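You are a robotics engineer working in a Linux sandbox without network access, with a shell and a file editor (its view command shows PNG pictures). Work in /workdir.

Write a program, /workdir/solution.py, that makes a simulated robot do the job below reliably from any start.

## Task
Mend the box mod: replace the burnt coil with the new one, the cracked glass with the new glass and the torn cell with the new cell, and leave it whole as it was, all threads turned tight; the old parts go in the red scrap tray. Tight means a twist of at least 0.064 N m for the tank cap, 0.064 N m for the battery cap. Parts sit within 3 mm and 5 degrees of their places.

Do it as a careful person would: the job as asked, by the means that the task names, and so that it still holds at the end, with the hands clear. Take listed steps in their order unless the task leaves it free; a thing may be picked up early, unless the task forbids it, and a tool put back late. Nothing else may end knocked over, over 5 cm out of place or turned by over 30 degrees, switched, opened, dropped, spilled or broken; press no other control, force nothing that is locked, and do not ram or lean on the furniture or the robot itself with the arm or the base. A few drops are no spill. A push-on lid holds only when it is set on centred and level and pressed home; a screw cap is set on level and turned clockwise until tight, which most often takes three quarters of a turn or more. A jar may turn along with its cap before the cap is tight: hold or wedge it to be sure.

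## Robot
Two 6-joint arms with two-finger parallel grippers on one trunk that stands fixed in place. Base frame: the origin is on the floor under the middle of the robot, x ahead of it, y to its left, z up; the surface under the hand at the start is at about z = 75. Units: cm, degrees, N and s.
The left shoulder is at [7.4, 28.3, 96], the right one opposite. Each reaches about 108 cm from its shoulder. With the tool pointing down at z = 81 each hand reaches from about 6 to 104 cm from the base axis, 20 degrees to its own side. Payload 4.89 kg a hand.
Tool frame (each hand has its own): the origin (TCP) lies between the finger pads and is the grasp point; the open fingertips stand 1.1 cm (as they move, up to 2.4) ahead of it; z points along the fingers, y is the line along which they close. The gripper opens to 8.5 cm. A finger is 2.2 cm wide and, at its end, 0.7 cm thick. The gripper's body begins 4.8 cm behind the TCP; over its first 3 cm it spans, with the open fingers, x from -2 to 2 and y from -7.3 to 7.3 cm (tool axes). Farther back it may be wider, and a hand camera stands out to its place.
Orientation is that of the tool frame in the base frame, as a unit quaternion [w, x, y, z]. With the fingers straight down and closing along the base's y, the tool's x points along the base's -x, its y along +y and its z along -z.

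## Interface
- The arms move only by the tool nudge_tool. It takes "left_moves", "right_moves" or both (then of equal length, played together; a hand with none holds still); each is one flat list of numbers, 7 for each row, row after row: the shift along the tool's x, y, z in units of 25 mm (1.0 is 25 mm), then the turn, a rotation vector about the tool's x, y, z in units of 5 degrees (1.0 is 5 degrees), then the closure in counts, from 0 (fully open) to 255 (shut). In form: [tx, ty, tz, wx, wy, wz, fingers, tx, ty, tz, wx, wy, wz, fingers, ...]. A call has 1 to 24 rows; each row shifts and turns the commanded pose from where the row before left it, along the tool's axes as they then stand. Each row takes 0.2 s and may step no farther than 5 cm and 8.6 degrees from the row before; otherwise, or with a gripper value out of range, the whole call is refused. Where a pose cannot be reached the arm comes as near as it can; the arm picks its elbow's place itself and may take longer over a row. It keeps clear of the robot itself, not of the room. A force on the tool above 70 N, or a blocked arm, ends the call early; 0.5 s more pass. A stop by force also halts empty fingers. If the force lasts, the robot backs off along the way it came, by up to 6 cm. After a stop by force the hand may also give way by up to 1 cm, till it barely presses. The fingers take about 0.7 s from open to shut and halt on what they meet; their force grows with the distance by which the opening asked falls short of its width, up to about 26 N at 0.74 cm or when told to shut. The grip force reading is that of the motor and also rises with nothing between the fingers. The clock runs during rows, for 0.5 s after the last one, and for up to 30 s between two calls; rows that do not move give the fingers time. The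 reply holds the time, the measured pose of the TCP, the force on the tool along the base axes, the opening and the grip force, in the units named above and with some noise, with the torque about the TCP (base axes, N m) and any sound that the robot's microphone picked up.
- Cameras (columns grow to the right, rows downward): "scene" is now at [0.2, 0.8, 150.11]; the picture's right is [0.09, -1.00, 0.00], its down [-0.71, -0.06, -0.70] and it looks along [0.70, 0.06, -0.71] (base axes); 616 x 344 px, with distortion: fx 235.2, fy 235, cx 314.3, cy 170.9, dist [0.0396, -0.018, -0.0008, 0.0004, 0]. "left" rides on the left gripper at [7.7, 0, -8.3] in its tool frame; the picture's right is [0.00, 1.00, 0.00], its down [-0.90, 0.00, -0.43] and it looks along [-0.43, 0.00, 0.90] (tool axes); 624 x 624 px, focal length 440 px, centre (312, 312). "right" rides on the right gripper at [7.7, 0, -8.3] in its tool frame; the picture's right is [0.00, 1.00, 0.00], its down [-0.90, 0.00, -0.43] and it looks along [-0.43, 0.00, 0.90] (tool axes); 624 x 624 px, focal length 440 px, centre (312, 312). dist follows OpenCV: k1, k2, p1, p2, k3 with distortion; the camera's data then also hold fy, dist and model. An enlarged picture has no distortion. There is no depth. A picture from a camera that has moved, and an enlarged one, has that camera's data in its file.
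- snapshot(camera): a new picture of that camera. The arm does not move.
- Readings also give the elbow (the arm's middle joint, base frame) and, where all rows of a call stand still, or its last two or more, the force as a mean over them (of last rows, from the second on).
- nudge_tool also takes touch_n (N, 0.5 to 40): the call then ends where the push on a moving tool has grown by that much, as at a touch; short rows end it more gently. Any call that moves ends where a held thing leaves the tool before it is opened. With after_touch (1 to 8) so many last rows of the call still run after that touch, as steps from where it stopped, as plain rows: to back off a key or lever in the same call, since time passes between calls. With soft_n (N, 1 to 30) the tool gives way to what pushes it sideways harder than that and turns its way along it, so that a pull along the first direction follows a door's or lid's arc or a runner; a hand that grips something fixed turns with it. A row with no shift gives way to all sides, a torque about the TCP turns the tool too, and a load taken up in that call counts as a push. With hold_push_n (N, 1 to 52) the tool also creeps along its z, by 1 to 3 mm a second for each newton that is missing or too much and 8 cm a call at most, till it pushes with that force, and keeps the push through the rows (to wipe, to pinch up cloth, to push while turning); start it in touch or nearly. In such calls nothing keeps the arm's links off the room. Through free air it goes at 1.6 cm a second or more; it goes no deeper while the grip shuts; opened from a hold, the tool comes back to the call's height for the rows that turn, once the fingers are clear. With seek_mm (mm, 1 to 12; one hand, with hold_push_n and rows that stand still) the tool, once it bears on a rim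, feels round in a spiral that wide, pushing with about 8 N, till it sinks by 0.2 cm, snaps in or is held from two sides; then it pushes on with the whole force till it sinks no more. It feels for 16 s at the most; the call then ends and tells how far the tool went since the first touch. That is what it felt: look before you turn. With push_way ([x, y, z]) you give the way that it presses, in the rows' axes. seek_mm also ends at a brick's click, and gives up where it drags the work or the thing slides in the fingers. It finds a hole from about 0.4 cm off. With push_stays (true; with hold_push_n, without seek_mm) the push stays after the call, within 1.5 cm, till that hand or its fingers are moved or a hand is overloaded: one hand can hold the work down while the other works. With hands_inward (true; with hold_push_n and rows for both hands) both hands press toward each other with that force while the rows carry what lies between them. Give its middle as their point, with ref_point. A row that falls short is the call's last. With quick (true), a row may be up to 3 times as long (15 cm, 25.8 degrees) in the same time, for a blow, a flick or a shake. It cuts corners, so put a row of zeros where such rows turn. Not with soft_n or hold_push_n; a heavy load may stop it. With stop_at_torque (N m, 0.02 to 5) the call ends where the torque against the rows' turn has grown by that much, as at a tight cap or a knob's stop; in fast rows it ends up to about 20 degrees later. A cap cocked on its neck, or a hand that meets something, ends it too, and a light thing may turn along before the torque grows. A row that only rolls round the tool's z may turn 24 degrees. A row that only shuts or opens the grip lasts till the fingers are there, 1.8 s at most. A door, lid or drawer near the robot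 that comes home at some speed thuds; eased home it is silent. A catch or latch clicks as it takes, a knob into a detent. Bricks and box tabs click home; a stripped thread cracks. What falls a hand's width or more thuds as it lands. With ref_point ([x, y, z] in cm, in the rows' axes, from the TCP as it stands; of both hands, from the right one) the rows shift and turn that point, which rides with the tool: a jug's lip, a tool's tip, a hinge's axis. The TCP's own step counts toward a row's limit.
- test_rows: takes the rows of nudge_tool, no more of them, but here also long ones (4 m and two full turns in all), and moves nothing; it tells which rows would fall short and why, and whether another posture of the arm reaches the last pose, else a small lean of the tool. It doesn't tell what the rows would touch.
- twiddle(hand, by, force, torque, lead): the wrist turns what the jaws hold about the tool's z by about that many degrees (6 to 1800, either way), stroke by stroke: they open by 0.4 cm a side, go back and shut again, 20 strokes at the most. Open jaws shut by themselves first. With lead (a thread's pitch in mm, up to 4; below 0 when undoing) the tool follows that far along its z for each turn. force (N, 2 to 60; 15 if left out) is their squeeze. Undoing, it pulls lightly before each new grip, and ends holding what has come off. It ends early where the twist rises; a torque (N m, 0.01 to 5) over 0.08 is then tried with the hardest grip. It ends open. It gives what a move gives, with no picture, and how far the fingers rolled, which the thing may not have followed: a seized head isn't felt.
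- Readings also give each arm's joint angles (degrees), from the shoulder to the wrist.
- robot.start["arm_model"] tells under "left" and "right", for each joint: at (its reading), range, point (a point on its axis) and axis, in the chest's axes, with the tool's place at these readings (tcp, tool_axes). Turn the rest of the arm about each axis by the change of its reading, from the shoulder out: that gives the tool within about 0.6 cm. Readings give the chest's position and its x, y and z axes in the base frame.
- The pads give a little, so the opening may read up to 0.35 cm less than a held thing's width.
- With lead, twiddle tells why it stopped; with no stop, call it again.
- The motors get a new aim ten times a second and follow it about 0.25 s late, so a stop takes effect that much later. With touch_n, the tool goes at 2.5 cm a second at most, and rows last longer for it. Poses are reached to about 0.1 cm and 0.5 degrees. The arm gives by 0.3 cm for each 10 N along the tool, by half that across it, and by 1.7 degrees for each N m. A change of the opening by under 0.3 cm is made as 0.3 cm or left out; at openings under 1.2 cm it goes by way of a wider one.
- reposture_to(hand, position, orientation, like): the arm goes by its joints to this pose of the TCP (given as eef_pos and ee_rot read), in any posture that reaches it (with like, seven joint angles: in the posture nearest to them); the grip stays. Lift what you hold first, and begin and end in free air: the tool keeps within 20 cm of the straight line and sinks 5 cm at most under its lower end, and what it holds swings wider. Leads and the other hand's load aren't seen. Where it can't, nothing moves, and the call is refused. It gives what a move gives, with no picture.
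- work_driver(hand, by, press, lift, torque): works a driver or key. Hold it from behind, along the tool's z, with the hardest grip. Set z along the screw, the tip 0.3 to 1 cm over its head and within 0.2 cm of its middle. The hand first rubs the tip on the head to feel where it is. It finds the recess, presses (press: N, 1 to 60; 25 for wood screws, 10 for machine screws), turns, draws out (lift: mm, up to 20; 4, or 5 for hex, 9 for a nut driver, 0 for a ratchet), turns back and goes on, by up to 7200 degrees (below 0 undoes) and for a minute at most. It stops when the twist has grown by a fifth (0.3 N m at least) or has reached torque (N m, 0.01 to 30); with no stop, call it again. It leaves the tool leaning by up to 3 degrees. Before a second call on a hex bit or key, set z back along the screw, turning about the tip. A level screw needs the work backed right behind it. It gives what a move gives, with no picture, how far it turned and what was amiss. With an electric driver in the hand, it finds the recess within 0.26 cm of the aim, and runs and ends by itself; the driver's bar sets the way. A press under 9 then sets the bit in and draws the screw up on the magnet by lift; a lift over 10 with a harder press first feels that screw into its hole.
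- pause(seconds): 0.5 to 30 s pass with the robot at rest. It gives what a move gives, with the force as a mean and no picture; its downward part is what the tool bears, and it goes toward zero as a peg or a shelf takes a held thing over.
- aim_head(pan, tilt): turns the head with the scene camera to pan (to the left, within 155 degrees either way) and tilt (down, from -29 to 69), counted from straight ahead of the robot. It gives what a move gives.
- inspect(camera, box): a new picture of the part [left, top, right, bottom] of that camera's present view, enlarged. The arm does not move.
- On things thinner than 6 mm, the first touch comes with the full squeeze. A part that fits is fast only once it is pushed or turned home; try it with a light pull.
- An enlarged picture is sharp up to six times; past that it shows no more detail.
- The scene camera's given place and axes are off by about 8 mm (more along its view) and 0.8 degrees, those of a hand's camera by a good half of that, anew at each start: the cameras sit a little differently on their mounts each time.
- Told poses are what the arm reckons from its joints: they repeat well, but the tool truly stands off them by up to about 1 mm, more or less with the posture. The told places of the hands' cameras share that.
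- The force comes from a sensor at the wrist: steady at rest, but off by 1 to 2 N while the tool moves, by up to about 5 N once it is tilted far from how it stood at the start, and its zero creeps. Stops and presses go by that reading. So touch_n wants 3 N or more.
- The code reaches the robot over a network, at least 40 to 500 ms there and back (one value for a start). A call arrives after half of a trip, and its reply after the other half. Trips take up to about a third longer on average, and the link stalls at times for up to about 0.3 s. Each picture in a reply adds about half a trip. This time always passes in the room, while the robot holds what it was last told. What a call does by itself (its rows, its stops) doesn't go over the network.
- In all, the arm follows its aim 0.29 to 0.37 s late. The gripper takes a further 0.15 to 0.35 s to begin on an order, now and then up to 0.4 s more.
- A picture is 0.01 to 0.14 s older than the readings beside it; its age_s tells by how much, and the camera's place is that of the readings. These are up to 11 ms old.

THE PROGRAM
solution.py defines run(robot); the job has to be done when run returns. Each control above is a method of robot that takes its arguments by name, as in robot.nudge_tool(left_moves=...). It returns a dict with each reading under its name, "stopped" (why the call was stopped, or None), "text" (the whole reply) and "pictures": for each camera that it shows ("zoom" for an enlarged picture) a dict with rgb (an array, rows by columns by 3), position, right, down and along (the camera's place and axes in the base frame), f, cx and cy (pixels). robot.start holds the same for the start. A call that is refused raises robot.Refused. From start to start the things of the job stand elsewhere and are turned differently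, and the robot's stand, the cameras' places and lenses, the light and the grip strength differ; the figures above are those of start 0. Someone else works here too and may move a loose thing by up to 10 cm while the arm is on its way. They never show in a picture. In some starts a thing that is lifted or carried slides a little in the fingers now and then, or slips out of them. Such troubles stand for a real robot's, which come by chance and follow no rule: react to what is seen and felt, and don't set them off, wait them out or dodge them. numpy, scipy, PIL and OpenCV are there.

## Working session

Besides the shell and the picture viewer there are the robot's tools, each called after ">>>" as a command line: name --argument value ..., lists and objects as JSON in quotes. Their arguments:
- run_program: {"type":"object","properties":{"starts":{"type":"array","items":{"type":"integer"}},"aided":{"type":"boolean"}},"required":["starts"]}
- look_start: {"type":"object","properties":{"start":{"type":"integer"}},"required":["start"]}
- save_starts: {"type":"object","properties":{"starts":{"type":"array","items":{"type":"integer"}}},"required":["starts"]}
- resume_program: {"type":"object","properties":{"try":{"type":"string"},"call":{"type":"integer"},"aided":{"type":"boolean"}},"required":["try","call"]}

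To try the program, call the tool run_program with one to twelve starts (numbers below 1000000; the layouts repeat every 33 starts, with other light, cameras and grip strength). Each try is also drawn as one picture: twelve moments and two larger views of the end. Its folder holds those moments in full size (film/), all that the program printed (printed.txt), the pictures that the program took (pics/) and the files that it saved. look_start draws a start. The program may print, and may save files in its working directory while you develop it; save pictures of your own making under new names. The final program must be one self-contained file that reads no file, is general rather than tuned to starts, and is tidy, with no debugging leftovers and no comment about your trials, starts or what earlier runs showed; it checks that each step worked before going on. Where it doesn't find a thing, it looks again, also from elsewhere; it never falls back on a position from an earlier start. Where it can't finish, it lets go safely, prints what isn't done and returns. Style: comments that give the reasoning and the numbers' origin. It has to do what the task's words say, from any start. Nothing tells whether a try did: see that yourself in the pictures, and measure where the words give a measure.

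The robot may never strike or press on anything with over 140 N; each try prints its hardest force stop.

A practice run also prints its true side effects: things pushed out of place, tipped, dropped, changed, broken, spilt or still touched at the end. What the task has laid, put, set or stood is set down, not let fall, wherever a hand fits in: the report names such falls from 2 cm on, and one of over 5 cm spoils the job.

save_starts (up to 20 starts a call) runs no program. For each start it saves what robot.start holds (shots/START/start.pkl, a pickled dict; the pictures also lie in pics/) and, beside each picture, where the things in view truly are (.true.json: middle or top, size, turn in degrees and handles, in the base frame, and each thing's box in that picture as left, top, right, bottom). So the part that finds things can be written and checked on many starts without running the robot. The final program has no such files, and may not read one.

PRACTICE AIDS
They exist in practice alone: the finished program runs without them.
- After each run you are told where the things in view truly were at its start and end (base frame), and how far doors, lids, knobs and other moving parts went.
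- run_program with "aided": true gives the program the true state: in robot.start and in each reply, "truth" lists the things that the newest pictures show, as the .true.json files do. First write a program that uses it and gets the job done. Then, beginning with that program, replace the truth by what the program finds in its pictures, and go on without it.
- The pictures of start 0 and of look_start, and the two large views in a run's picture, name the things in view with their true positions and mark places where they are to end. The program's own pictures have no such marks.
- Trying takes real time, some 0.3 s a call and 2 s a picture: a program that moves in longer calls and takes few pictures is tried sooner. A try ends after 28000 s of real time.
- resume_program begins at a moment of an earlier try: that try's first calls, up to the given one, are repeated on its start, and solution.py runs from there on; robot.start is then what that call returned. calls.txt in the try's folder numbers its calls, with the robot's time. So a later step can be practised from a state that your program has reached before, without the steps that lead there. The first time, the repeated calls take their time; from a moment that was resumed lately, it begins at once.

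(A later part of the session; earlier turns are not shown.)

```bash
cd /workdir && cat src/70_handling.py src/80_job.py
```

```text
# ---------------------------------------------------------------- taking up and setting down
# A grip is the tool's pose in the part's axes: downward(spin, tilt) with the closing line square
# to the part's axis.  Tilt 0 comes from its top, 90 from its side, 180 from its foot.

SPARE = 0.55                    # room between the part and each open finger
UPRIGHT, LYING, INVERTED = (0,), (90, -90), (180,)      # turns of a set down part against the upright
LEANS = -42, 56                 # beyond these the camera or the wrist comes down on the table


def make_grip(part, spin, tilt, gap=0.12):
    R, tip = downward(spin, tilt), tip_ahead(part.width)
    along = np.cos(np.radians(tilt))
    if abs(along) > 0.85:
        # From an end, the pads lap over it by the part's depth.
        return Pose(np.sign(along) * (part.shape.half - part.depth / 2) * Z - (tip - part.depth / 2) * R[:, 2], R)
    # From the side, the pads' deepest corner stops `gap` short of the far side, so that it clears the
    # table when the part lies; the other corner stays 0.3 or more over it when the part stands.
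    past_axis = part.shape.radius - gap - PAD * abs(along)
    return Pose(past_axis * unit(R[:, 2] * (1, 1, 0)) - 0.2 * along * Z - tip * R[:, 2], R)


def make_end_grip(part, spin, lean, side):
    """For a part that lies against a wall: the jaws take it by its ends, the pads' corner 0.15 over the table."""
    R = turn(Z, spin + lean) @ np.array([-Y * side, Z * side, -X]).T
    past_axis = (part.shape.radius - 0.15 - PAD * abs(np.sin(np.radians(lean)))) / np.cos(np.radians(lean))
    return Pose((past_axis - tip_ahead(2 * part.shape.half)) * R[:, 2], R)


def tilt_of(held):
    return bearing([-held.z[2], held.z[0]])


class Handler(Lookout):
    def station_yaw(self):
        """At the mod the fingers close across it, and the camera looks over the lower station."""
        return bearing(self.mod.y)

    def grips(self, part, cramped):
        """Ways to hold a part as it now rests, each with a cost for being awkward; more where it is cramped."""
        pose = self.place_of(part)
        if part.seated:
            return [(0, make_grip(part, self.station_yaw() - bearing(pose.x), 0))]
        if abs(pose.z[2]) > 0.7:
            leans = (0, 10, -10, 22, -22, -40, 50) + cramped * (-75, 75)
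            return [(abs(lean) / 8, make_grip(part, spin, lean + 180 * (pose.z[2] < 0)))
                    for spin, lean in grid(range(0, 360, 15), leans)]
        # A roll about the part's axis gains reach; the finger on the low side then needs more room.
        up, outside = bearing(pose.R.T @ Z), part.shape.radius + SPARE + 0.7
        tilts = [side * (90 + lean) for side in (1, -1) for lean in (0, 12, 25, 38, 50, -12, -25, -38, -50)]
        shifts = np.array([0] + cramped * [1, -1]) * (part.shape.half - 0.7)
        found = [(abs(abs(tilt) - 90) / 8 + abs(roll) / 2 + 2 * abs(shift),
                  make_grip(part, up + roll + 180 * (tilt < 0), tilt,
                            0.12 + outside * np.sin(np.radians(abs(roll)))).raised(shift))
                 for tilt, roll, shift in grid(tilts, (0, 5, -5, 10, -10), shifts)]
        for lean, side, shift in grid((0, 10, -10, 20, -20), (1, -1), (0, 0.6, -0.6)) if cramped else ():
            found.append((abs(lean) / 8 + 2 * abs(shift), make_end_grip(part, up, lean, side) @ Pose(shift * X)))
        return found

    def room(self, arm, pose, outline, solids, rise):
        """How far a hand keeps from other things at a pose and on its way up; below zero where it can't be had."""
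        lean = np.degrees(np.arcsin(np.clip(pose.x[2], -1, 1)))
        if not (pose.z[2] < 0 and LEANS[0] < lean < LEANS[1] and arm.reaches(pose.raised(rise))):
            return -1
        # The joints' housings are 6 in radius; things behind the work stand up to 10 high.
        if (arm.wrist(pose)[:, 2] < self.table + np.where(arm.wrist(pose)[:, 0] > self.mod.p[0] + 6, 18, 9)).any():
            return -1
        way_up = [pose.raised(0.25)] + [arm.drawn_in(pose.raised(height)) for height in (rise + 3, rise + 7)]
        return min(clearance(np.concatenate([step @ outline for step in way_up]), solids),
                   clearance(arm.wrist(pose), solids) - 6.5)

    def strain(self, arm, pose):
        stretch, roll = arm.posture(pose)
        return max(0, stretch - 76) + abs(roll) / 60

    def open_grips(self, part, cramped):
        """The arms, grips and openings for which there is room, the easiest first."""
        pose, solids = self.place_of(part), self.solids([part.shape])
        rise = part.way_out + 0.4 if part.seated else 2.0
        options, outlines = [], {}
        for (cost, grip), arm in itertools.product(self.grips(part, cramped), self.arms):
            opening = part.span(grip.inverse()) + 2 * (0.3 if cramped else SPARE)
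            if opening not in outlines:
                outlines[opening] = self.outline(arm, opening)
            room = self.room(arm, pose @ grip, outlines[opening], solids, rise)
            if room > (0.05 if cramped else 0.12):
                eye = arm.drawn_in((pose @ grip).raised(4)) @ arm.mount.p
                cost += 12 * max(0, 1 - room) + 8 * (not part.seated and hidden(pose.p[None], eye, solids)[0])
                cost += self.strain(arm, pose @ grip) + np.linalg.norm(arm.pose.p - pose.p) / 25
                options.append((cost, arm, grip, opening))
        return [option[1:] for option in sorted(options, key=lambda option: option[0])]

    def choose_grip(self, part, aims):
        """The easiest arm, grip and opening that lead to the first aim that can be had at all."""
        for cramped in (False, True):
            options = self.open_grips(part, cramped)
            for aim in aims:
                hopeless = set()
                for arm, grip, opening in options:
                    held = grip.inverse()
                    kind = arm.name, *np.round([*held.z, held.p[0]], 1)
                    if kind not in hopeless and aim(part, arm, held):
                        return arm, grip, opening
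                    hopeless.add(kind)
        raise Trouble(f"no hand can get at the {part.name}")

    # Aims: each gives the tool's pose at which a held part has arrived, or None.

    def on_mod(self, part, arm, held):
        """Only a part that hangs straight and well within the pads is put on the mod."""
        slid = held.p - make_grip(part, 0, 0).inverse().p
        if endwise(held) or abs(tilt_of(held)) > 5 or abs(slid[0]) > 0.4 or not -0.35 < slid[2] < 0.5:
            return None
        R = downward(self.station_yaw(), tilt_of(held))
        pose = Pose((self.mod @ part.home).p - R @ held.p, R)
        return pose if arm.reaches(pose.raised(part.way_out + 0.4)) else None

    def on_spots(self, spots, attitudes, elbow_room):
        """An aim: at rest on one of the spots, the earlier the better, and `elbow_room` from other things."""
        def aim(part, arm, held):
            solids, outline = self.solids([part.shape]), self.outline(arm, part.span(held) + 2 * SPARE)
            options = []
            for attitude in set(attitudes) & set(LYING) if endwise(held) else attitudes:
                lean, lying = 0 if endwise(held) else wrap(tilt_of(held) - attitude), attitude in LYING
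                height = part.shape.radius if lying else part.shape.half
                tips = Box(Pose(R=downward(0, lean)), (-PAD, 0, 0), (PAD, 0, tip_ahead(part.span(held)))).points(5)
                if not LEANS[0] < lean < LEANS[1] or tips[:, 2].min() < (downward(0, lean) @ held.p)[2] - height - 0.05:
                    continue
                for order, spot in enumerate(spots):
                    if clearance(spot + (0.5 + height) * Z, solids) < part.shape.radius + elbow_room:
                        continue
                    # Laid crosswise, a part can be taken up again with the hand leaning to either side.
                    for yaw in (0,) if endwise(held) else (90, -90) if lying else range(-165, 180, 15):
                        R = downward(yaw, lean)
                        pose = Pose(spot + height * Z - R @ held.p, R)
                        options.append((order / 2 + abs(lean) / 10 + self.strain(arm, pose)
                                        + np.linalg.norm(arm.pose.x - pose.x), pose))
            options.sort(key=lambda option: option[0])
            return next((pose for _, pose in options if self.room(arm, pose, outline, solids, 3.0) > 0.5), None)
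        return aim

    def in_front(self, attitudes, side=1):
        """An aim: on the bare table in front of the mod, where both arms reach."""
        spots = [self.mod.p + (-x, y, 0) for x, y in grid((14, 18, 22), range(-20, 21, 4))]
        spots = [spot for spot in spots if all(arm.reaches(Pose(spot + 17 * Z, downward(0))) for arm in self.arms)]
        spots.sort(key=lambda spot: flat(spot - self.mod.p - (-16, 7 * side, 0)))
        return self.on_spots(spots, attitudes, 6.0)

    def in_tray(self, part, arm, held):
        spots = [self.blocks[TRAY] @ (x, y, TRAY_FLOOR) for x, y in grid((0, 1.5, -1.5), (3.6, -3.6, 0, 1.8, -1.8))]
        return self.on_spots(spots, UPRIGHT + INVERTED + LYING, 0.7)(part, arm, held)

    # The moves themselves.

    def close_on(self, part, aims):
        """Brings a hand round a part and closes it."""
        arm, grip, opening = self.choose_grip(part, aims)
        pose = self.place_of(part)
        top = max(solid.points(9)[:, 2].max() for solid in part.shape.solids(pose))
        rise = top + 1.5 - ((pose @ grip) @ self.outline(arm, opening))[:, 2].min()
        self.travel(arm, arm.drawn_in((pose @ grip).raised(rise)))
        arm.fingers(opening)
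        if part.seated:
            self.check_mod(self.glance(arm, (pose.p[0], pose.p[1], top), 4))
        else:
            self.check_part(part, arm)
        pose = self.place_of(part)
        goal = pose @ grip
        arm.move(arm.drawn_in(goal.raised(rise - 1.2)))
        if arm.move(goal, step=0.2, touch_n=4):
            blocked = arm.pose.p[2] > goal.p[2] + 0.35
            arm.move(arm.pose.raised(rise if blocked else 0.2))
            if blocked:
                if not part.seated:
                    part.lose(pose.p)
                raise Mishap(f"the fingers met something over the {part.name}")
        arm.settle(Pose((*goal.p[:2], arm.pose.p[2]), goal.R))
        self.unloaded = arm.rest()[0]
        # The jaws draw the part into their middle plane.  Glass is spared their whole force.
        held = arm.pose.inverse() @ pose
        part.held = Pose(held.p * (1, 0, 1), grip.R.T if endwise(held) else downward(0, tilt_of(held)).T)
        arm.fingers(part.span(held) - 0.25 if part.shape.hollow else 0)
        part.arm, arm.part, part.pose = arm, part, None
        self.check_grip(arm)

    def lift(self, part, rise):
        """Straight up and clear, then a look at how the part hangs."""
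        arm = part.arm
        arm.move(arm.pose.raised(rise), step=0.4, touch_n=15)
        part.seated = False
        self.check_grip(arm)
        self.check_hold(part, arm.view(self.place_of(part).p, part.shape.half + 1.5))

    def let_go(self, part):
        """Opens and rises straight up till the fingers are clear of the part's top."""
        arm, pose = part.arm, self.place_of(part)
        part.arm = arm.part = None
        arm.fingers(part.span(part.held) + 2 * SPARE)
        top = max(solid.points(9)[:, 2].max() for solid in part.shape.solids(pose))
        clear = arm.pose.raised(top + 0.5 - (arm.pose @ self.outline(arm))[:, 2].min())
        arm.move(arm.drawn_in(clear), arm.drawn_in(clear.raised(1.5)), step=1.0)
        return pose

    def set_down(self, part, aims):
        """Sets a held part down by touch at the first aim that can be had."""
        arm = part.arm

        def choose():
            for aim in aims:
                pose = aim(part, arm, part.held)
                if pose:
                    return aim, pose
            raise Trouble(f"there is no room to set the {part.name} down")

        aim, goal = choose()
        for _ in range(4):
            self.travel(arm, arm.drawn_in(goal.raised(5 if aim == self.in_tray else 3)))
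            view = self.glance(arm, self.place_of(part).p, 12 if aim == self.in_tray else part.shape.half + 1.5, [TRAY])
            if aim == self.in_tray and not self.fit_block(TRAY, view, self.blocks[TRAY]):
                self.find_block(TRAY, self.blocks[TRAY].p)
            self.check_hold(part, view)
            planned, (aim, goal) = goal, choose()
            if flat(goal.p - planned.p) < 1.5 and angle_between(goal.x, planned.x) < 10:
                break
        else:
            self.travel(arm, arm.drawn_in(goal.raised(3)))
        arm.move(goal.raised(1.0), step=0.5, touch_n=4) or arm.move(goal.raised(-0.8), step=0.12, touch_n=3)
        self.check_grip(arm)
        # The part now rests on what was under the spot, whatever it has slid in the fingers.
        height = (goal @ part.held).p[2]
        pose = self.let_go(part)
        self.note_pose(part, Pose((*pose.p[:2], height), pose.R))


# ---------------------------------------------------------------- the job

THREAD = 720        # both caps come off, and are home again, after two turns
TIGHT = 0.085       # a third more than the 0.064 asked; the last 15 degrees of a thread take 0.11


class Mender(Handler):
    def persist(self, step, part):
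        """Repeats a step, each time from the state that things are in, until it tells that it is done."""
        for _ in range(12):
            self.check_time()
            try:
                for arm in self.arms:
                    if arm.part and arm.part.seated:
                        self.let_go(arm.part)
                if not (part.seated or part.arm or part.pose):
                    self.find(part)
                if step(part):
                    return
            except Mishap as mishap:
                print(f"Trying again: {mishap}.")
        raise Trouble(f"too many tries with the {part.name}")

    # Threads.

    def swing_room(self, arm, cap):
        """The tool's yaws between which the open fingers turn round a cap without meeting anything."""
        outline = np.concatenate([block.points(0.75) for block in gripper(Pose(), cap.width + 0.8)])
        solids = self.solids([part.shape for part in self.parts if part.home.p[1] == cap.home.p[1]])

        def free(yaw):
            pose = Pose(arm.pose.p, downward(yaw))
            return abs(arm.posture(pose)[1]) < 168 and clearance(pose @ outline, solids) > 0.45

        low, high = (self.station_yaw() + way * len(list(itertools.takewhile(free, self.station_yaw() + way * np.arange(1, 16))))
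                     for way in (-5, 5))
        if high - low < 30:
            raise Trouble(f"the fingers have no room to turn the {cap.name}")
        return low, high

    def regrip(self, cap, yaw):
        """Opens, turns back to a yaw and grips the cap again on its axis; the thread lifts it by 0.2 in all."""
        arm = cap.arm
        home = self.mod @ cap.home @ make_grip(cap, 0, 0)
        pose = Pose(home.p + 0.2 * np.clip(cap.undone / THREAD, 0, 1) * Z, downward(yaw))
        arm.fingers(cap.width + 0.8)
        arm.move(pose)
        arm.settle(pose, 0.1)
        arm.fingers(0)
        self.check_grip(arm)

    def roll(self, cap, degrees, step, **stops):
        """Turns a cap clockwise with the hand; tells whether that was stopped."""
        arm, count = cap.arm, int(np.ceil(abs(degrees) / step))
        before = bearing(arm.pose.y)
        stopped = arm.rows([[0, 0, 0, 0, 0, degrees / count]] * count, **stops)
        cap.undone -= wrap(before - bearing(arm.pose.y))
        return stopped

    def comes_free(self, arm, rise):
        """Pulls a little.  If the mod (2.5 N) comes along, it is set back in its cradle."""
        start = arm.pose
        arm.move(start.raised(rise), step=0.15, touch_n=15)
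        if arm.rest()[0] - self.unloaded > -1.3:
            return True
        arm.move(start, step=0.15, touch_n=8)
        return False

    def unscrew(self, cap):
        low, high = self.swing_room(cap.arm, cap)
        for _ in range(int(2 * THREAD / (high - low))):
            self.regrip(cap, low)
            self.roll(cap, low - high, 15)
            if cap.undone > THREAD + 20 and self.comes_free(cap.arm, 0.5):
                cap.undone = THREAD
                return
        raise Trouble(f"the {cap.name} does not come off")

    def screw(self, cap):
        """Runs a cap on under a light push, and tightens it where the twist rises."""
        low, high = self.swing_room(cap.arm, cap)
        for _ in range(int(2 * THREAD / (high - low))):
            self.regrip(cap, high)
            step = 7 if cap.undone < high - low + 60 else 15
            if self.roll(cap, high - low, step, hold_push_n=3, stop_at_torque=TIGHT) and self.tighten(cap, high):
                return
        raise Trouble(f"the {cap.name} does not get tight")

    def tighten(self, cap, yaw):
        """A stop by torque ends with a slight turn back, so the last degrees are plain short rolls."""
        self.regrip(cap, yaw)
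        idle, twists = cap.arm.rest()[1], [0, 0, 0]
        for _ in range(8):
            self.roll(cap, 4, 2)
            twists.append(cap.arm.read("ft_torque")[2] - idle)
            # Twice the twist asked is the thread's end.
            if twists[-1] > 0.15 or np.mean(twists[-4:]) > TIGHT and min(twists[-4:]) > 0.07:
                print(f"The {cap.name} takes {twists[-1]:.2f} N m after {THREAD - cap.undone:.0f} degrees.")
                cap.undone = 0
                return True
        return False

    # Off the mod and onto it.

    def take(self, part, aims):
        if part.arm:
            return
        self.close_on(part, aims)
        arm, start = part.arm, part.arm.pose
        if not part.seated:
            return self.lift(part, 2.0)
        if part in self.caps:
            self.unscrew(part)
        elif not self.comes_free(arm, min(1.2, part.way_out + 0.2)):
            raise Mishap(f"the {part.name} holds fast")
        self.lift(part, start.p[2] + part.way_out + 0.4 - arm.pose.p[2])

    def lower_onto_mod(self, part, rests_high):
        """Lowers a held part till it is `rests_high` or less over its place; on a rim it feels for the hole."""
        arm = part.arm
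        self.travel(arm, arm.drawn_in(self.on_mod(part, arm, part.held).raised(part.way_out + 3)))
        mouth = (self.mod @ part.home).p + (part.way_out - part.shape.half) * Z
        view = self.glance(arm, (mouth + self.place_of(part).p) / 2, 4.5)
        self.check_hold(part, view)
        self.check_mod(view)
        goal = self.on_mod(part, arm, part.held)
        if not goal:
            raise Mishap(f"the {part.name} has slid in the fingers")
        arm.move(goal.raised(part.way_out + 0.4), step=0.5, touch_n=5)
        arm.settle(goal.raised(part.way_out + 0.4))
        arm.move(goal.raised(-0.4), step=0.12, touch_n=3)
        if arm.pose.p[2] - goal.p[2] > rests_high + 0.1:
            arm.rows([[0] * 6] * 3, hold_push_n=7, seek_mm=3)
        self.check_grip(arm)
        if arm.pose.p[2] - goal.p[2] > rests_high + 0.3:
            arm.move(goal.raised(part.way_out + 0.4), step=0.4)
            raise Mishap(f"the {part.name} does not go in")
        part.seated = True

    def press_coil(self, arm):
        """The coil takes about 15 N, more than the pads carry: the shut fingertips press it till it clicks."""
        top = (self.mod @ self.new_coil.home).p + self.new_coil.shape.half * Z
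        touching = Pose(top + tip_ahead(0) * Z, downward(self.station_yaw()))
        if flat(arm.pose.p - top) > 2:
            self.travel(arm, arm.drawn_in(touching.raised(3)))
        arm.fingers(0)
        arm.move(touching.raised(0.7))
        for force in (20, 28, 36):
            if "snap" not in arm.heard:
                arm.move(touching.raised(-1.5), step=0.08, touch_n=force)
                arm.move(touching.raised(0.7), step=0.4)
        arm.move(arm.drawn_in(touching.raised(2.5)))
        arm.fingers(4)
        if "snap" not in arm.heard:
            raise Trouble("the new coil does not click in")

    # The steps; each returns True once it is done.

    def set_aside(self, cap):
        if cap.seated or cap.arm:
            aims = [self.in_front(UPRIGHT, -1), self.in_front(LYING + INVERTED, -1)]
            self.take(cap, aims)
            self.set_down(cap, aims)
        return True

    def scrapped(self, part):
        return part.pose and TRAY.covers(self.blocks[TRAY], part.pose.p, -TRAY.WALL)

    def scrap(self, part):
        if not self.scrapped(part):
            aims = [self.in_tray, self.in_front(UPRIGHT + INVERTED + LYING, -1)]
            self.take(part, aims)
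            arm = part.arm
            self.set_down(part, aims)
            self.check_part(part, arm)
        return self.scrapped(part)

    def fit(self, part):
        if not part.seated:
            aims = [self.in_front(UPRIGHT + INVERTED if part.shape.hollow else UPRIGHT), self.in_front(LYING)]
            self.take(part, [self.on_mod] + aims)
            if not self.on_mod(part, part.arm, part.held):
                self.set_down(part, aims)
                return False
            part.arm.heard = ""
            self.lower_onto_mod(part, 0.25 if part in self.caps else 0.1 if part is self.new_coil else 0.0)
        else:
            self.close_on(part, [self.on_mod])
        arm = part.arm
        if part in self.caps:
            self.screw(part)
        self.let_go(part)
        if part is self.new_coil:
            self.press_coil(arm)
        height = self.height_on_mod(part, arm)
        print(f"The {part.name} sits {height:.2f} cm over its place.")
        return True

    def check_tray(self, part):
        """A last look: tray or part may have been moved since."""
        if self.scrap(part):
            self.check_part(part)
            return True

    def steps(self):
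        return [("take off the tank cap", self.set_aside, self.tank_cap),
                ("scrap the cracked glass", self.scrap, self.old_glass),
                ("scrap the burnt coil", self.scrap, self.old_coil),
                ("fit the new coil", self.fit, self.new_coil),
                ("fit the new glass", self.fit, self.new_glass),
                ("screw on the tank cap", self.fit, self.tank_cap),
                ("take off the battery cap", self.set_aside, self.battery_cap),
                ("scrap the torn cell", self.scrap, self.old_cell),
                ("fit the new cell", self.fit, self.new_cell),
                ("screw on the battery cap", self.fit, self.battery_cap),
                ("check the cracked glass in the tray", self.check_tray, self.old_glass),
                ("check the burnt coil in the tray", self.check_tray, self.old_coil),
                ("check the torn cell in the tray", self.check_tray, self.old_cell)]

    def withdraw(self):
        """Frees the hands, setting down what they hold, and takes them clear of the work."""
        for arm in sorted(self.arms, key=lambda arm: not arm.part):
            try:
                if arm.part and arm.part.seated:
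                    self.let_go(arm.part)
                elif arm.part:
                    self.set_down(arm.part, [self.in_front(UPRIGHT + INVERTED + LYING)])
                self.park(arm)
            except (Trouble, self.robot.Refused) as trouble:
                print(f"The {arm.name} hand stays where it is: {trouble}.")


def run(robot):
    mender = Mender(robot)
    steps = mender.steps()
    try:
        mender.survey()
        while steps:
            mender.persist(*steps[0][1:])
            steps.pop(0)
        print("The mod is mended.")
    except (Trouble, robot.Refused) as trouble:
        print(f"Stopped: {trouble}. Not done: {', '.join(step[0] for step in steps)}.")
    mender.withdraw()
```

```bash
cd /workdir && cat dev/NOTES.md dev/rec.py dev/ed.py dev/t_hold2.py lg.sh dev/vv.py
```

```text
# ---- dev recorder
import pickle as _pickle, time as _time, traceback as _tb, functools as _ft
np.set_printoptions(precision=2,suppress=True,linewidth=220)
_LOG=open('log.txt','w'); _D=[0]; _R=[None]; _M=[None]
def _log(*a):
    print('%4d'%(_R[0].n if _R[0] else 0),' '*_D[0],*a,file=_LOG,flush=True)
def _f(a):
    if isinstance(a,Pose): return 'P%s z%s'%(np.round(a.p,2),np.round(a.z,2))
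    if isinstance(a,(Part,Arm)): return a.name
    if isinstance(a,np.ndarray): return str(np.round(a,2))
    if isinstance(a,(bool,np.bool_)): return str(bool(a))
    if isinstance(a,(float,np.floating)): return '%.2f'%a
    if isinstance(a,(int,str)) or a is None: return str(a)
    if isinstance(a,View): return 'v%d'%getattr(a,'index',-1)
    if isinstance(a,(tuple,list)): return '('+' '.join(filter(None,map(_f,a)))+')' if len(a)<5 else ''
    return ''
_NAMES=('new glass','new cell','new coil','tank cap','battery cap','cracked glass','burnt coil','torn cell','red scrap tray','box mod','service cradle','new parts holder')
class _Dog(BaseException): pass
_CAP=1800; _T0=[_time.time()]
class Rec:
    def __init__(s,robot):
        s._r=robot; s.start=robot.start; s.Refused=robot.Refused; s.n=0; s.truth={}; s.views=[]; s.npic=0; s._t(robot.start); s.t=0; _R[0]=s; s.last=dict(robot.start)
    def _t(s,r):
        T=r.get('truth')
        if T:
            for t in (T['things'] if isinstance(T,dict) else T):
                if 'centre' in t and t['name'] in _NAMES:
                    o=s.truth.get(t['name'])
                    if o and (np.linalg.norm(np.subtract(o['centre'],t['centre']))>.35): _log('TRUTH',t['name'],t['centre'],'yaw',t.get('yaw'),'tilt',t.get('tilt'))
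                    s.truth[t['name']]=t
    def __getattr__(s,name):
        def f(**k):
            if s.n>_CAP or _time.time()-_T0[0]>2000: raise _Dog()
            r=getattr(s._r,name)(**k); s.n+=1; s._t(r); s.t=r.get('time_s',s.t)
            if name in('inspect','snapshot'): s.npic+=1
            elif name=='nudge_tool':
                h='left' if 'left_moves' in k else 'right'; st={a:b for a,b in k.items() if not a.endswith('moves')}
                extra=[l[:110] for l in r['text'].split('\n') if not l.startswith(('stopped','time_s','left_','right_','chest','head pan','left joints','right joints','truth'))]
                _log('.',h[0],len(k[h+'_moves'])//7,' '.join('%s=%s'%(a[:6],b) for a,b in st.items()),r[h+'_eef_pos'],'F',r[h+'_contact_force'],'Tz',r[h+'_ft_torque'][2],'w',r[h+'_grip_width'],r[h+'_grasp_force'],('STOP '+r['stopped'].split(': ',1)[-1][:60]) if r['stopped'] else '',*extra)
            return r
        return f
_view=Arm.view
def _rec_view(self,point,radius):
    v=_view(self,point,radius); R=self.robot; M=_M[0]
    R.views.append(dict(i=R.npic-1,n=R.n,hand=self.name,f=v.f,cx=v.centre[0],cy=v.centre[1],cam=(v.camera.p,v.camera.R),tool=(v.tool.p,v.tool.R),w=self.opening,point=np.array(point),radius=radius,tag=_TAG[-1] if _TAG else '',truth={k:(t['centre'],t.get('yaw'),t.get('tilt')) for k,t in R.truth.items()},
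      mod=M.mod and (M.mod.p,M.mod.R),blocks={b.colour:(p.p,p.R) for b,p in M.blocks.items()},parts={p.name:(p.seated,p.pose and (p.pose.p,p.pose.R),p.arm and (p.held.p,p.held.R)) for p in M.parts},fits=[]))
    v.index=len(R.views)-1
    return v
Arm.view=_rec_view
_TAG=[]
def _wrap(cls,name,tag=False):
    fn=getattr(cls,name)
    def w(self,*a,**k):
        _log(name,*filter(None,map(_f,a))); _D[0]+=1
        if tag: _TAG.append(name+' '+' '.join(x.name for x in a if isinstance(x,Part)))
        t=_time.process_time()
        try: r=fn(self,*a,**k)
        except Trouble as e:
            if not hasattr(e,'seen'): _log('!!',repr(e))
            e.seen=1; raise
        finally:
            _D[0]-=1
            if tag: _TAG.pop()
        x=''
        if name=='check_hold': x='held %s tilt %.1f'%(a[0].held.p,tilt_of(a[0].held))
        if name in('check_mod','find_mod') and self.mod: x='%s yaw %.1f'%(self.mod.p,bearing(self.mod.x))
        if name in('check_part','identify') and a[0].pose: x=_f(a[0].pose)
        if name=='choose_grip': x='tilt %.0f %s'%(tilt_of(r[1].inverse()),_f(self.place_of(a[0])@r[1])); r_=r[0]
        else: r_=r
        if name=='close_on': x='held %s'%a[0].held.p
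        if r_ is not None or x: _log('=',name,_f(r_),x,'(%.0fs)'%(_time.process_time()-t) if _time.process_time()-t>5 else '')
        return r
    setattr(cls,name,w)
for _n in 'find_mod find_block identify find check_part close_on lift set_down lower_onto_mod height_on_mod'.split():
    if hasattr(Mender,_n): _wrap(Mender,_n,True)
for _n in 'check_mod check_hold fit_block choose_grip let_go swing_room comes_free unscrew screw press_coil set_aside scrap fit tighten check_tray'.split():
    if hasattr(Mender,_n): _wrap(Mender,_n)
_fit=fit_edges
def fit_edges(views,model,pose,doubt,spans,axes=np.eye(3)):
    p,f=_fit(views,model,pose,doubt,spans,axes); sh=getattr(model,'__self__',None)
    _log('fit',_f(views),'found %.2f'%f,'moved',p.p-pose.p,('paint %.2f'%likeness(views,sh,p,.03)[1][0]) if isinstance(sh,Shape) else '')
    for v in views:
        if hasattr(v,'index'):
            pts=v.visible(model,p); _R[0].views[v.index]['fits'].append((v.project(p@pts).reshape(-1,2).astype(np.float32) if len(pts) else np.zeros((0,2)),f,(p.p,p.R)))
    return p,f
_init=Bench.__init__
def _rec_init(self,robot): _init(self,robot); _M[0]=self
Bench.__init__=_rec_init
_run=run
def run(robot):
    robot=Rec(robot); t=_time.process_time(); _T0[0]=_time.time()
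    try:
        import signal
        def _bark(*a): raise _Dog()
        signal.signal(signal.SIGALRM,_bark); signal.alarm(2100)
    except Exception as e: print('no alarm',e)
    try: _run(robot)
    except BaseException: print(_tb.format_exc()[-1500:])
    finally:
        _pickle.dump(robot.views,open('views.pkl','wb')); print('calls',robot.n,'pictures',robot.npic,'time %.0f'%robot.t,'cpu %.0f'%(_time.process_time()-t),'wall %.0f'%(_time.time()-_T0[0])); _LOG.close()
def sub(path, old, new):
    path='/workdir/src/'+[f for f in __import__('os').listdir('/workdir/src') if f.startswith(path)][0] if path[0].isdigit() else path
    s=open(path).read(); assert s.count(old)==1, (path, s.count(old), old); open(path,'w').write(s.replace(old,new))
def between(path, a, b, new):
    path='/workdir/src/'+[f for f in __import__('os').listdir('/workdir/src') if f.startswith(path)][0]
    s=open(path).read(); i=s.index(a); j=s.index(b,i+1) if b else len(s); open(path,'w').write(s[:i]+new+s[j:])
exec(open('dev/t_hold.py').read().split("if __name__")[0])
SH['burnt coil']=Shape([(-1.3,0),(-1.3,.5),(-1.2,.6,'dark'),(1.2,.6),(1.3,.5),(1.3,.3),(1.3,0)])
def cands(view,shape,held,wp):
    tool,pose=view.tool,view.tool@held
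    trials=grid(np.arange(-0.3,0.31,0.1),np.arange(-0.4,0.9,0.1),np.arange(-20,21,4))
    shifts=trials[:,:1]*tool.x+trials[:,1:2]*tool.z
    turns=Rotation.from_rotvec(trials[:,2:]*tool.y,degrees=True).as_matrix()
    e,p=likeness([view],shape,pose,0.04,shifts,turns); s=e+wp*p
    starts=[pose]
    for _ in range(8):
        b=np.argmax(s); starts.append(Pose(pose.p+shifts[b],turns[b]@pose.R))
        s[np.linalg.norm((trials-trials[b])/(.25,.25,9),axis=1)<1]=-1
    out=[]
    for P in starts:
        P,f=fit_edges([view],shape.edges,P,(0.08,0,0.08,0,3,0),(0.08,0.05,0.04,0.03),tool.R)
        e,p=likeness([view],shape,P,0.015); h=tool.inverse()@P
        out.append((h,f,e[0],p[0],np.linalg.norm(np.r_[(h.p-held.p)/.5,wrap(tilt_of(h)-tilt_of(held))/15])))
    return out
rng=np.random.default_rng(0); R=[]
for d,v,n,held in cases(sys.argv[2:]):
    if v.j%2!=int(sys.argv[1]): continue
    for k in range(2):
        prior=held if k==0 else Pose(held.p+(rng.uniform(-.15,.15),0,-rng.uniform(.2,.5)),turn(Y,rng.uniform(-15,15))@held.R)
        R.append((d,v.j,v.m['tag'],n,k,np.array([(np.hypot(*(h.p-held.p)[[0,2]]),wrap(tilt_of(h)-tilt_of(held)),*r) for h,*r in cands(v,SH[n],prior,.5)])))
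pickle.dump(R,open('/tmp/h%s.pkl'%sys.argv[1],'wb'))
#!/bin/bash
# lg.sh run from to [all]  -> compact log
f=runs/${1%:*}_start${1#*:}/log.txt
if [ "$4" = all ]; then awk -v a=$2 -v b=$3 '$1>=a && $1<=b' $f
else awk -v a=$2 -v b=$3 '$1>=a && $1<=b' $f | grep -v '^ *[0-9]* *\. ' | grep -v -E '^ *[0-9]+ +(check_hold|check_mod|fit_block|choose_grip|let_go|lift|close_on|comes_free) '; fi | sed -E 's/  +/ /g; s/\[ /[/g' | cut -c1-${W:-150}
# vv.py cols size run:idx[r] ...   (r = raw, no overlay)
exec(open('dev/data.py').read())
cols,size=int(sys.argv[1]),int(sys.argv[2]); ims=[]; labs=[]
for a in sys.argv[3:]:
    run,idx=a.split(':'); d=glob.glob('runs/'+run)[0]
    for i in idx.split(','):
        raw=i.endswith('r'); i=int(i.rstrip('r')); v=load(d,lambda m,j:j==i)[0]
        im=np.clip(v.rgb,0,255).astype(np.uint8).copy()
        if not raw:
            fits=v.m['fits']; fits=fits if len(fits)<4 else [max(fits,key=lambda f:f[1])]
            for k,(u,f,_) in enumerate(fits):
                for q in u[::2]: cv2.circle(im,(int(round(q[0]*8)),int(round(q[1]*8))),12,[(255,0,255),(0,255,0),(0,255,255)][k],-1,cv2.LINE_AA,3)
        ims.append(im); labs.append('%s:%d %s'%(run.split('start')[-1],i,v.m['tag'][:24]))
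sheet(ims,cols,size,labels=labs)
```

```bash
cd /workdir && cat dev/t_hold.py dev/data.py dev/plan.py dev/t_rand.py dev/base.py dev/e10.py; ls runs | tail -20; nproc
```

```text
exec(open('dev/data.py').read())
SH={'tank cap':TANK_CAP,'battery cap':BATTERY_CAP,'burnt coil':coil_shape('dark',None),'cracked glass':glass_shape('orange'),'torn cell':cell_shape('orange'),'new coil':coil_shape(None,'red'),'new glass':glass_shape('pale blue'),'new cell':cell_shape('green')}
def tilt_of(h): return bearing([-h.z[2],h.z[0]])
def cases(runs):
    for d in sorted(sum((glob.glob('runs/%s_*'%a) for a in runs),[])):
        V=pickle.load(open(d+'/views.pkl','rb')); prev={}; want={}
        for j,m in enumerate(V):
            for n,(seated,pose,held) in m['parts'].items():
                if not held: prev.pop(n,None); continue
                prev.setdefault(n,held)
                if m['radius']<6 and m['tag'].startswith(('lift','set_down','lower')) and not (d.endswith('026_start3') and j in(28,29)) and not (d.endswith('026_start4') and j>=70): want[j]=(n,Pose(*prev[n]))
        for v in load(d,lambda m,j:j in want): yield d[5:],v,*want[v.j]
def hold(view,shape,held,wp,pen):
    tool,pose=view.tool,view.tool@held
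    trials=grid(np.arange(-0.4,0.41,0.1),np.arange(-0.5,1.0,0.1),np.arange(-25,26,5))
    shifts=trials[:,:1]*tool.x+trials[:,1:2]*tool.z
    turns=Rotation.from_rotvec(trials[:,2:]*tool.y,degrees=True).as_matrix()
    e,p=likeness([view],shape,pose,0.05,shifts,turns); out=[]
    for w,q in zip(wp,pen):
        best=np.argmax(e+w*p-q*np.tanh(np.linalg.norm(trials/(0.5,1,20),axis=1)))
        P=Pose(pose.p+shifts[best],turns[best]@pose.R)
        P,found=fit_edges([view],shape.edges,P,(0.05,0,0.05,0,2,0),(0.08,0.05,0.04,0.03),tool.R)
        out.append((tool.inverse()@P,found))
    return out
if __name__=='__main__':
    from collections import defaultdict
    R=defaultdict(list); rng=np.random.default_rng(0); WP=(1,.3,0,.3,0); PEN=(.15,.1,.1,.04,.04)
    for d,v,n,held in cases(sys.argv[1:]):
        for k in range(2):
            prior=held if k==0 else Pose(held.p+(rng.uniform(-.15,.15),0,-rng.uniform(.2,.5)),turn(Y,rng.uniform(-15,15))@held.R)
            R[n,k].append([(np.hypot(*(h.p-held.p)[[0,2]]),abs(wrap(tilt_of(h)-tilt_of(held))),f) for h,f in hold(v,SH[n],prior,WP,PEN)])
    for key in sorted(R):
        a=np.array(R[key]); print(key[0].ljust(14),key[1],len(a),' | '.join('bad %2d tilt %.1f f %.2f'%(((a[:,i,0]>.35)|(a[:,i,1]>5)).sum(),np.median(a[:,i,1]),a[:,i,2].min()) for i in range(len(WP))))
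import glob,pickle,time,sys,os
from PIL import Image
exec(''.join(open(f).read() for f in sorted(glob.glob('src/[1234]*.py'))))
np.set_printoptions(precision=2,suppress=True,linewidth=200)
def load(d,tag=None):
    fs=[f for f in sorted(glob.glob(d+'/pics/*.png'),key=lambda f:int(os.path.basename(f).split('_')[0])) if '/000_' not in f]; out=[]
    for j,m in enumerate(pickle.load(open(d+'/views.pkl','rb'))):
        if tag is not None and not (tag(m,j) if callable(tag) else m['tag']==tag): continue
        tool=Pose(*m['tool'])
        v=View(dict(rgb=np.array(Image.open(fs[m['i']]).convert('RGB')),f=m['f'],cx=m['cx'],cy=m['cy']),Pose(*m['cam']),gripper(tool,m['w'],False))
        v.tool=tool; v.m=m; v.file=fs[m['i']]; v.j=j; out.append(v)
    return out
SETS=sorted(glob.glob('runs/019_*')+glob.glob('runs/02[01]_*'),key=lambda d:int(d.split('start')[1])%33)
def sheet(ims,cols,size,out='/tmp/m.png',labels=None):
    rows=(len(ims)+cols-1)//cols; M=np.zeros((rows*size,cols*size,3),np.uint8)
    for i,im in enumerate(ims):
        im=np.clip(im,0,255).astype(np.uint8)
        if im.ndim==2: im=np.dstack([im]*3)
        t=cv2.resize(im,(size,size),interpolation=cv2.INTER_AREA)
        if labels: cv2.putText(t,str(labels[i]),(2,12),0,.42,(255,255,0),1)
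        M[i//cols*size:(i//cols+1)*size,i%cols*size:(i%cols+1)*size]=t
    Image.fromarray(M).save(out)
def overlay(v,model,pose,col=(255,0,255),im=None,r=1):
    im=np.clip(v.rgb,0,255).astype(np.uint8).copy() if im is None else im
    p=v.visible(model,pose)
    if len(p):
        for u in v.project(pose@p).reshape(-1,2): cv2.circle(im,(int(round(u[0]*8)),int(round(u[1]*8))),8*r,col,-1,cv2.LINE_AA,3)
    return im
def crop(v,im,P,rad):
    u=v.project(np.array(P,float)); h=int(rad*v.scale(np.array(P,float))); return cv2.getRectSubPix(im,(2*h,2*h),(float(u[0]),float(u[1])))
def dims(cases,shape,span=.06):
    """cases: [(views,pose)] -> suggested corrections of each corner"""
    for z,r,*_ in shape.profile:
        if r<=0: continue
        A=[];g=[];w=[]
        for vs,pose in cases:
            for v in vs:
                def m(eye):
                    c=circle(z,r,16); return c[shape.unhidden(c,eye).all(1)]
                p=v.visible(m,pose)
                if not len(p): continue
                sc=v.scale(pose.p); u=v.project(pose@p); gap,wt=v.nearest_edges(pose@p,max(2,round(span*sc)))
                J=[((v.project(pose@(p+.01*d))-u)*v.normals(u)).sum(-1).mean(-1)/(.01*sc) for d in(Z,unit(p*[1,1,0]))]
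                A.append(np.array(J).T); g.append(gap/sc); w.append(wt)
        if not A: print('  ',z,r,'unseen'); continue
        A,g,w=np.vstack(A),np.hstack(g),np.hstack(w); x=np.zeros(2)
        for s in(.04,.03,.02,.015,.01,.01,.01):
            t=w/(s*s+(g-A@x)**2)**2*s*s; x=np.linalg.solve((A.T*t)@A+np.eye(2)*400,A.T@(t*g))
        print('   (%.2f,%.2f) -> (%.3f,%.3f) n %d share %.2f'%(z,r,z+x[0],r+x[1],len(g),np.mean(w*(abs(g-A@x)<.015))))
import glob,pickle,time,sys,os
exec(''.join(open(f).read() for f in sorted(glob.glob('src/*.py'))))
np.set_printoptions(precision=1,suppress=True,linewidth=200)
SETS=sorted(glob.glob('runs/019_*')+glob.glob('runs/02[01]_*'),key=lambda d:int(d.split('start')[1])%33)
FITS={n:pickle.load(open(f'dev/{n}.pkl','rb')) for n in('new coil','new glass','new cell')}
class Fake:
    Refused=RuntimeError
    start={f'{h}_{k}':v for h,s in(('left',1),('right',-1)) for k,v in dict(eef_pos=[44,50*s,103],ee_rot=[0,0,1,0],grip_width=8.5).items()}
def bench(k):
    d=SETS[k]; T=pickle.load(open(d+'/views.pkl','rb'))[-1]['truth']; m=Mender(Fake())
    P=lambda n:Pose((*T[n][0][:2],75),turn(Z,T[n][1]+90))
    m.mod=P('box mod'); m.blocks={TRAY:P('red scrap tray'),HOLDER:P('new parts holder')}
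    for p in(m.new_coil,m.new_glass,m.new_cell): m.note_pose(p,Pose(*FITS[p.name][d]))
    return m
def hold(m,part,aims):
    arm,grip,w=m.choose_grip(part,aims); held=grip.inverse()
    c='*'*int(w<part.span(held)+1)
    if endwise(held): return arm,held,arm.name[0]+'E'
    return arm,Pose(held.p*(1,0,1),downward(0,tilt_of(held)).T),'%s%d%s'%(arm.name[0],round(tilt_of(held)),c)
def put(m,part,arm,held,aims):
    part.pose=None; part.seated=False
    pose=next(p for p in(a(part,arm,held) for a in aims) if p); m.note_pose(part,pose@held)
def do(m,kind,part):
    out=[]
    try:
        for _ in range(7):
            if kind=='aside':
                aims=[m.in_front(UPRIGHT,-1),m.in_front(LYING+INVERTED,-1)]
                a,h,s=hold(m,part,aims); out.append(s); put(m,part,a,h,aims); return out,True
            if kind=='scrap':
                aims=[m.in_tray,m.in_front(UPRIGHT+INVERTED+LYING,-1)]
                a,h,s=hold(m,part,aims); out.append(s); put(m,part,a,h,aims)
                if m.scrapped(part): return out,True
            if kind=='fit':
                aims=[m.in_front(UPRIGHT+INVERTED if part.shape.hollow else UPRIGHT),m.in_front(LYING)]
                a,h,s=hold(m,part,[m.on_mod]+aims); out.append(s)
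                if m.on_mod(part,a,h): part.pose=None; part.seated=True; return out,True
                put(m,part,a,h,aims)
        return out+['LOOP'],False
    except Trouble as e:
        p=part.pose; part.pose=None; part.seated=kind=='fit'
        return out+['FAIL %s'%(p and (p.p,p.z),)],False
def job(m):
    return [('aside',m.tank_cap),('scrap',m.old_glass),('scrap',m.old_coil),('fit',m.new_coil),('fit',m.new_glass),('fit',m.tank_cap),('aside',m.battery_cap),('scrap',m.old_cell),('fit',m.new_cell),('fit',m.battery_cap)]
if __name__=='__main__':
    for k in map(int,sys.argv[1:]):
        m=bench(k); t=time.time()
        print(k,m.mod.p[:2],' | '.join(' '.join(do(m,*s)[0]) for s in job(m)),'%.0fs'%(time.time()-t),flush=True)
exec(open('dev/plan.py').read().split("if __name__")[0])
rng=np.random.default_rng(int(sys.argv[1])); n=int(sys.argv[2]); bad=0; from collections import Counter; C=Counter()
for i in range(n):
    k=rng.integers(20); m=bench(k); kind,part=[('fit',m.new_coil),('fit',m.new_glass),('fit',m.new_cell),('fit',m.tank_cap),('fit',m.battery_cap),('scrap',m.old_coil),('scrap',m.old_glass),('scrap',m.old_cell)][rng.choice(8,p=[.2,.2,.2,.08,.08,.08,.08,.08])]
    if part in(m.new_coil,m.old_coil,m.new_glass,m.old_glass,m.tank_cap): m.tank_cap.seated=m.old_glass.seated=m.old_coil.seated=False
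    else: m.battery_cap.seated=m.old_cell.seated=False
    base=part.pose.p if part.pose else m.mod.p+(-6,-6,0); part.seated=False; part.pose=None; solids=m.solids()+Block.solids(TRAY,m.blocks[TRAY])
    while 1:
        p=base+heading(rng.uniform(0,360))*10*np.sqrt(rng.uniform()); lying=rng.uniform()<.6
        z=75+.3*(p[0]>m.mod.p[0]-5.3)+(part.shape.radius if lying else part.shape.half)
        pose=Pose((p[0],p[1],z),turn(Z,rng.uniform(0,360))@turn(Y,90*lying))
        c=clearance(np.concatenate([s.points(.4) for s in part.shape.solids(pose)]),solids)
        if c>.05: break
    part.pose=pose; t=time.time(); out,ok=do(m,kind,part); C['end' if any('E' in o for o in out) else 'cramped' if any('*' in o for o in out) else 'ok' if ok else 'fail']+=1
    if not ok or time.time()-t>12: print(k,part.name,'rel',pose.p-m.mod.p,'gap %.1f'%c,' '.join(out),'%.0fs'%(time.time()-t),flush=True)
print(C)
import numpy as np
from scipy.spatial.transform import Rotation as Rot
D=np.diag([-1.,1,-1])
Ry=lambda a:Rot.from_euler('y',a,degrees=True).as_matrix()
Rz=lambda a:Rot.from_euler('z',a,degrees=True).as_matrix()
Rx=lambda a:Rot.from_euler('x',a,degrees=True).as_matrix()
def cnt(w): return float(np.clip(255*(1-w/8.5),0,255))
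class B:
    watch=()
    def __init__(s,robot):
        s.rb=robot; s.r=robot.start; s.g={h:cnt(s.r[h+'_grip_width']) if s.r[h+'_grasp_force']<5 else 255 for h in('left','right')}
    def pose(s,h):
        q=s.r[h+'_ee_rot']; return np.array(s.r[h+'_eef_pos'],float), Rot.from_quat([q[1],q[2],q[3],q[0]]).as_matrix()
    def show(s,h,tag=''):
        r=s.r
        extra=[l for l in r['text'].split('\n') if not l.startswith(('stopped','time_s','left_','right_','chest','head pan','left joints','right joints','truth'))]
        p,R=s.pose(h)
        print(tag,h[0],'t',r['time_s'],r[h+'_eef_pos'],'rv',np.round(Rot.from_matrix(R@D.T).as_rotvec(degrees=True),1),'F',r[h+'_contact_force'],'T',r[h+'_ft_torque'],'w',r[h+'_grip_width'],'gf',r[h+'_grasp_force'],(r['stopped'] or '')[:90],extra)
    def rows(s,h,rows,tag='',**k):
        s.r=s.rb.nudge_tool(**{h+'_moves':[float(x) for x in rows]},**k); s.show(h,tag); return s.r
    def go(s,h,p,R=None,step=4.5,tag='go',**k):
        p0,R0=s.pose(h); R1=R0 if R is None else R; p1=np.array(p,float)
        rv=Rot.from_matrix(R0.T@R1).as_rotvec()
        n=int(max(1,np.ceil(np.linalg.norm(p1-p0)/step),np.ceil(np.degrees(np.linalg.norm(rv))/8)))
        out=[];R=R0
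        for i in range(n):
            out+=list(R.T@(p1-p0)/n/2.5)+list(np.degrees(rv)/n/5)+[s.g[h]]
            R=R@Rot.from_rotvec(rv/n).as_matrix()
        for i in range(0,n,24):
            s.rows(h,out[7*i:7*i+168],tag,**k)
            if s.r['stopped']: break
    def fine(s,h,p,R=None):
        s.go(h,p,R); s.go(h,p,R,tag='fine')
    def rel(s,h,d,**k): s.go(h,s.pose(h)[0]+d,**k)
    def grip(s,h,g):
        s.g[h]=g; s.rows(h,[0]*6+[g],'grip'); s.rows(h,([0]*6+[g])*2,'grip')
    def call(s,name,h=None,**k):
        s.r=getattr(s.rb,name)(**({'hand':h} if h and name!='pause' else {}),**k); s.show(h or 'left',name); return s.r
    def snap(s,c):
        r=s.rb.snapshot(camera=c); s.tr(r); return r['pictures'][c]
    def zoom(s,c,box):
        r=s.rb.inspect(camera=c,box=box); return r['pictures']['zoom']
    def zoom_at(s,h,P,half=70):
        p,R=s.pose(h); c=p+R@[7.7,0,-8.3]; v=R.T@(np.array(P)-c)
        z=v@[-.43,0,.9]; u=312+440*v[1]/z; w=312+440*(v@[-.9,0,-.43])/z
        u=np.clip(u,half,624-half); w=np.clip(w,half,624-half)
        return s.zoom(h,[int(u-half),int(w-half),int(u+half),int(w+half)])
    def tr(s,r):
        T=r.get('truth')
        if T:
            for t in (T['things'] if isinstance(T,dict) else T):
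                if any(k in t['name'] for k in s.watch) and 'centre' in t:
                    print('      ',t['name'],t['centre'],t.get('size'),t.get('yaw'),t.get('tilt'),t.get('foot_top_z'))
    def exact(s,h,p,Q):
        show=s.show; s.show=lambda *a:None; p=np.array(p,float)
        s.go(h,p,Q)
        for i in range(4):
            if np.linalg.norm((s.pose(h)[0]-p)[:2])<0.025: break
            s.go(h,p+np.array([0,0,.2])*(i%2==0))
        s.show=show
def run(robot):
    b=B(robot); L='left'; b.g[L]=255
    r=b.rows(L,[0,0,0,0,0,130/19/5,255]*19,'roll',hold_push_n=3,stop_at_torque=0.1); print(r['stopped'])
    b.call('pause',L,seconds=0.6)
    for j in range(5):
        b.rows(L,[0,0,0,0,0,1.5/5,255]*2+[0,0,0,0,0,0,255]*2,'fwd')
    b.call('pause',L,seconds=0.6); b.call('pause',L,seconds=3)
    b.grip(L,cnt(3.3)); b.grip(L,255)
    for j in range(10):
        b.rows(L,[0,0,0,0,0,-1.5/5,255]+[0,0,0,0,0,0,255]*2,'back')
    for j in range(8):
        b.rows(L,[0,0,0,0,0,1.5/5,255]*2+[0,0,0,0,0,0,255]*2,'fwd')
    b.grip(L,cnt(3.3)); b.rel(L,np.array([0,0,6]))
021_start15
021_start16
021_start17
021_start18
021_start19
022_start0
023_start0
024_start0
025_start0
025_start1
025_start16
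025_start2
026_start0
026_start1
026_start16
026_start17
026_start2
026_start3
026_start4
026_start8
2
```

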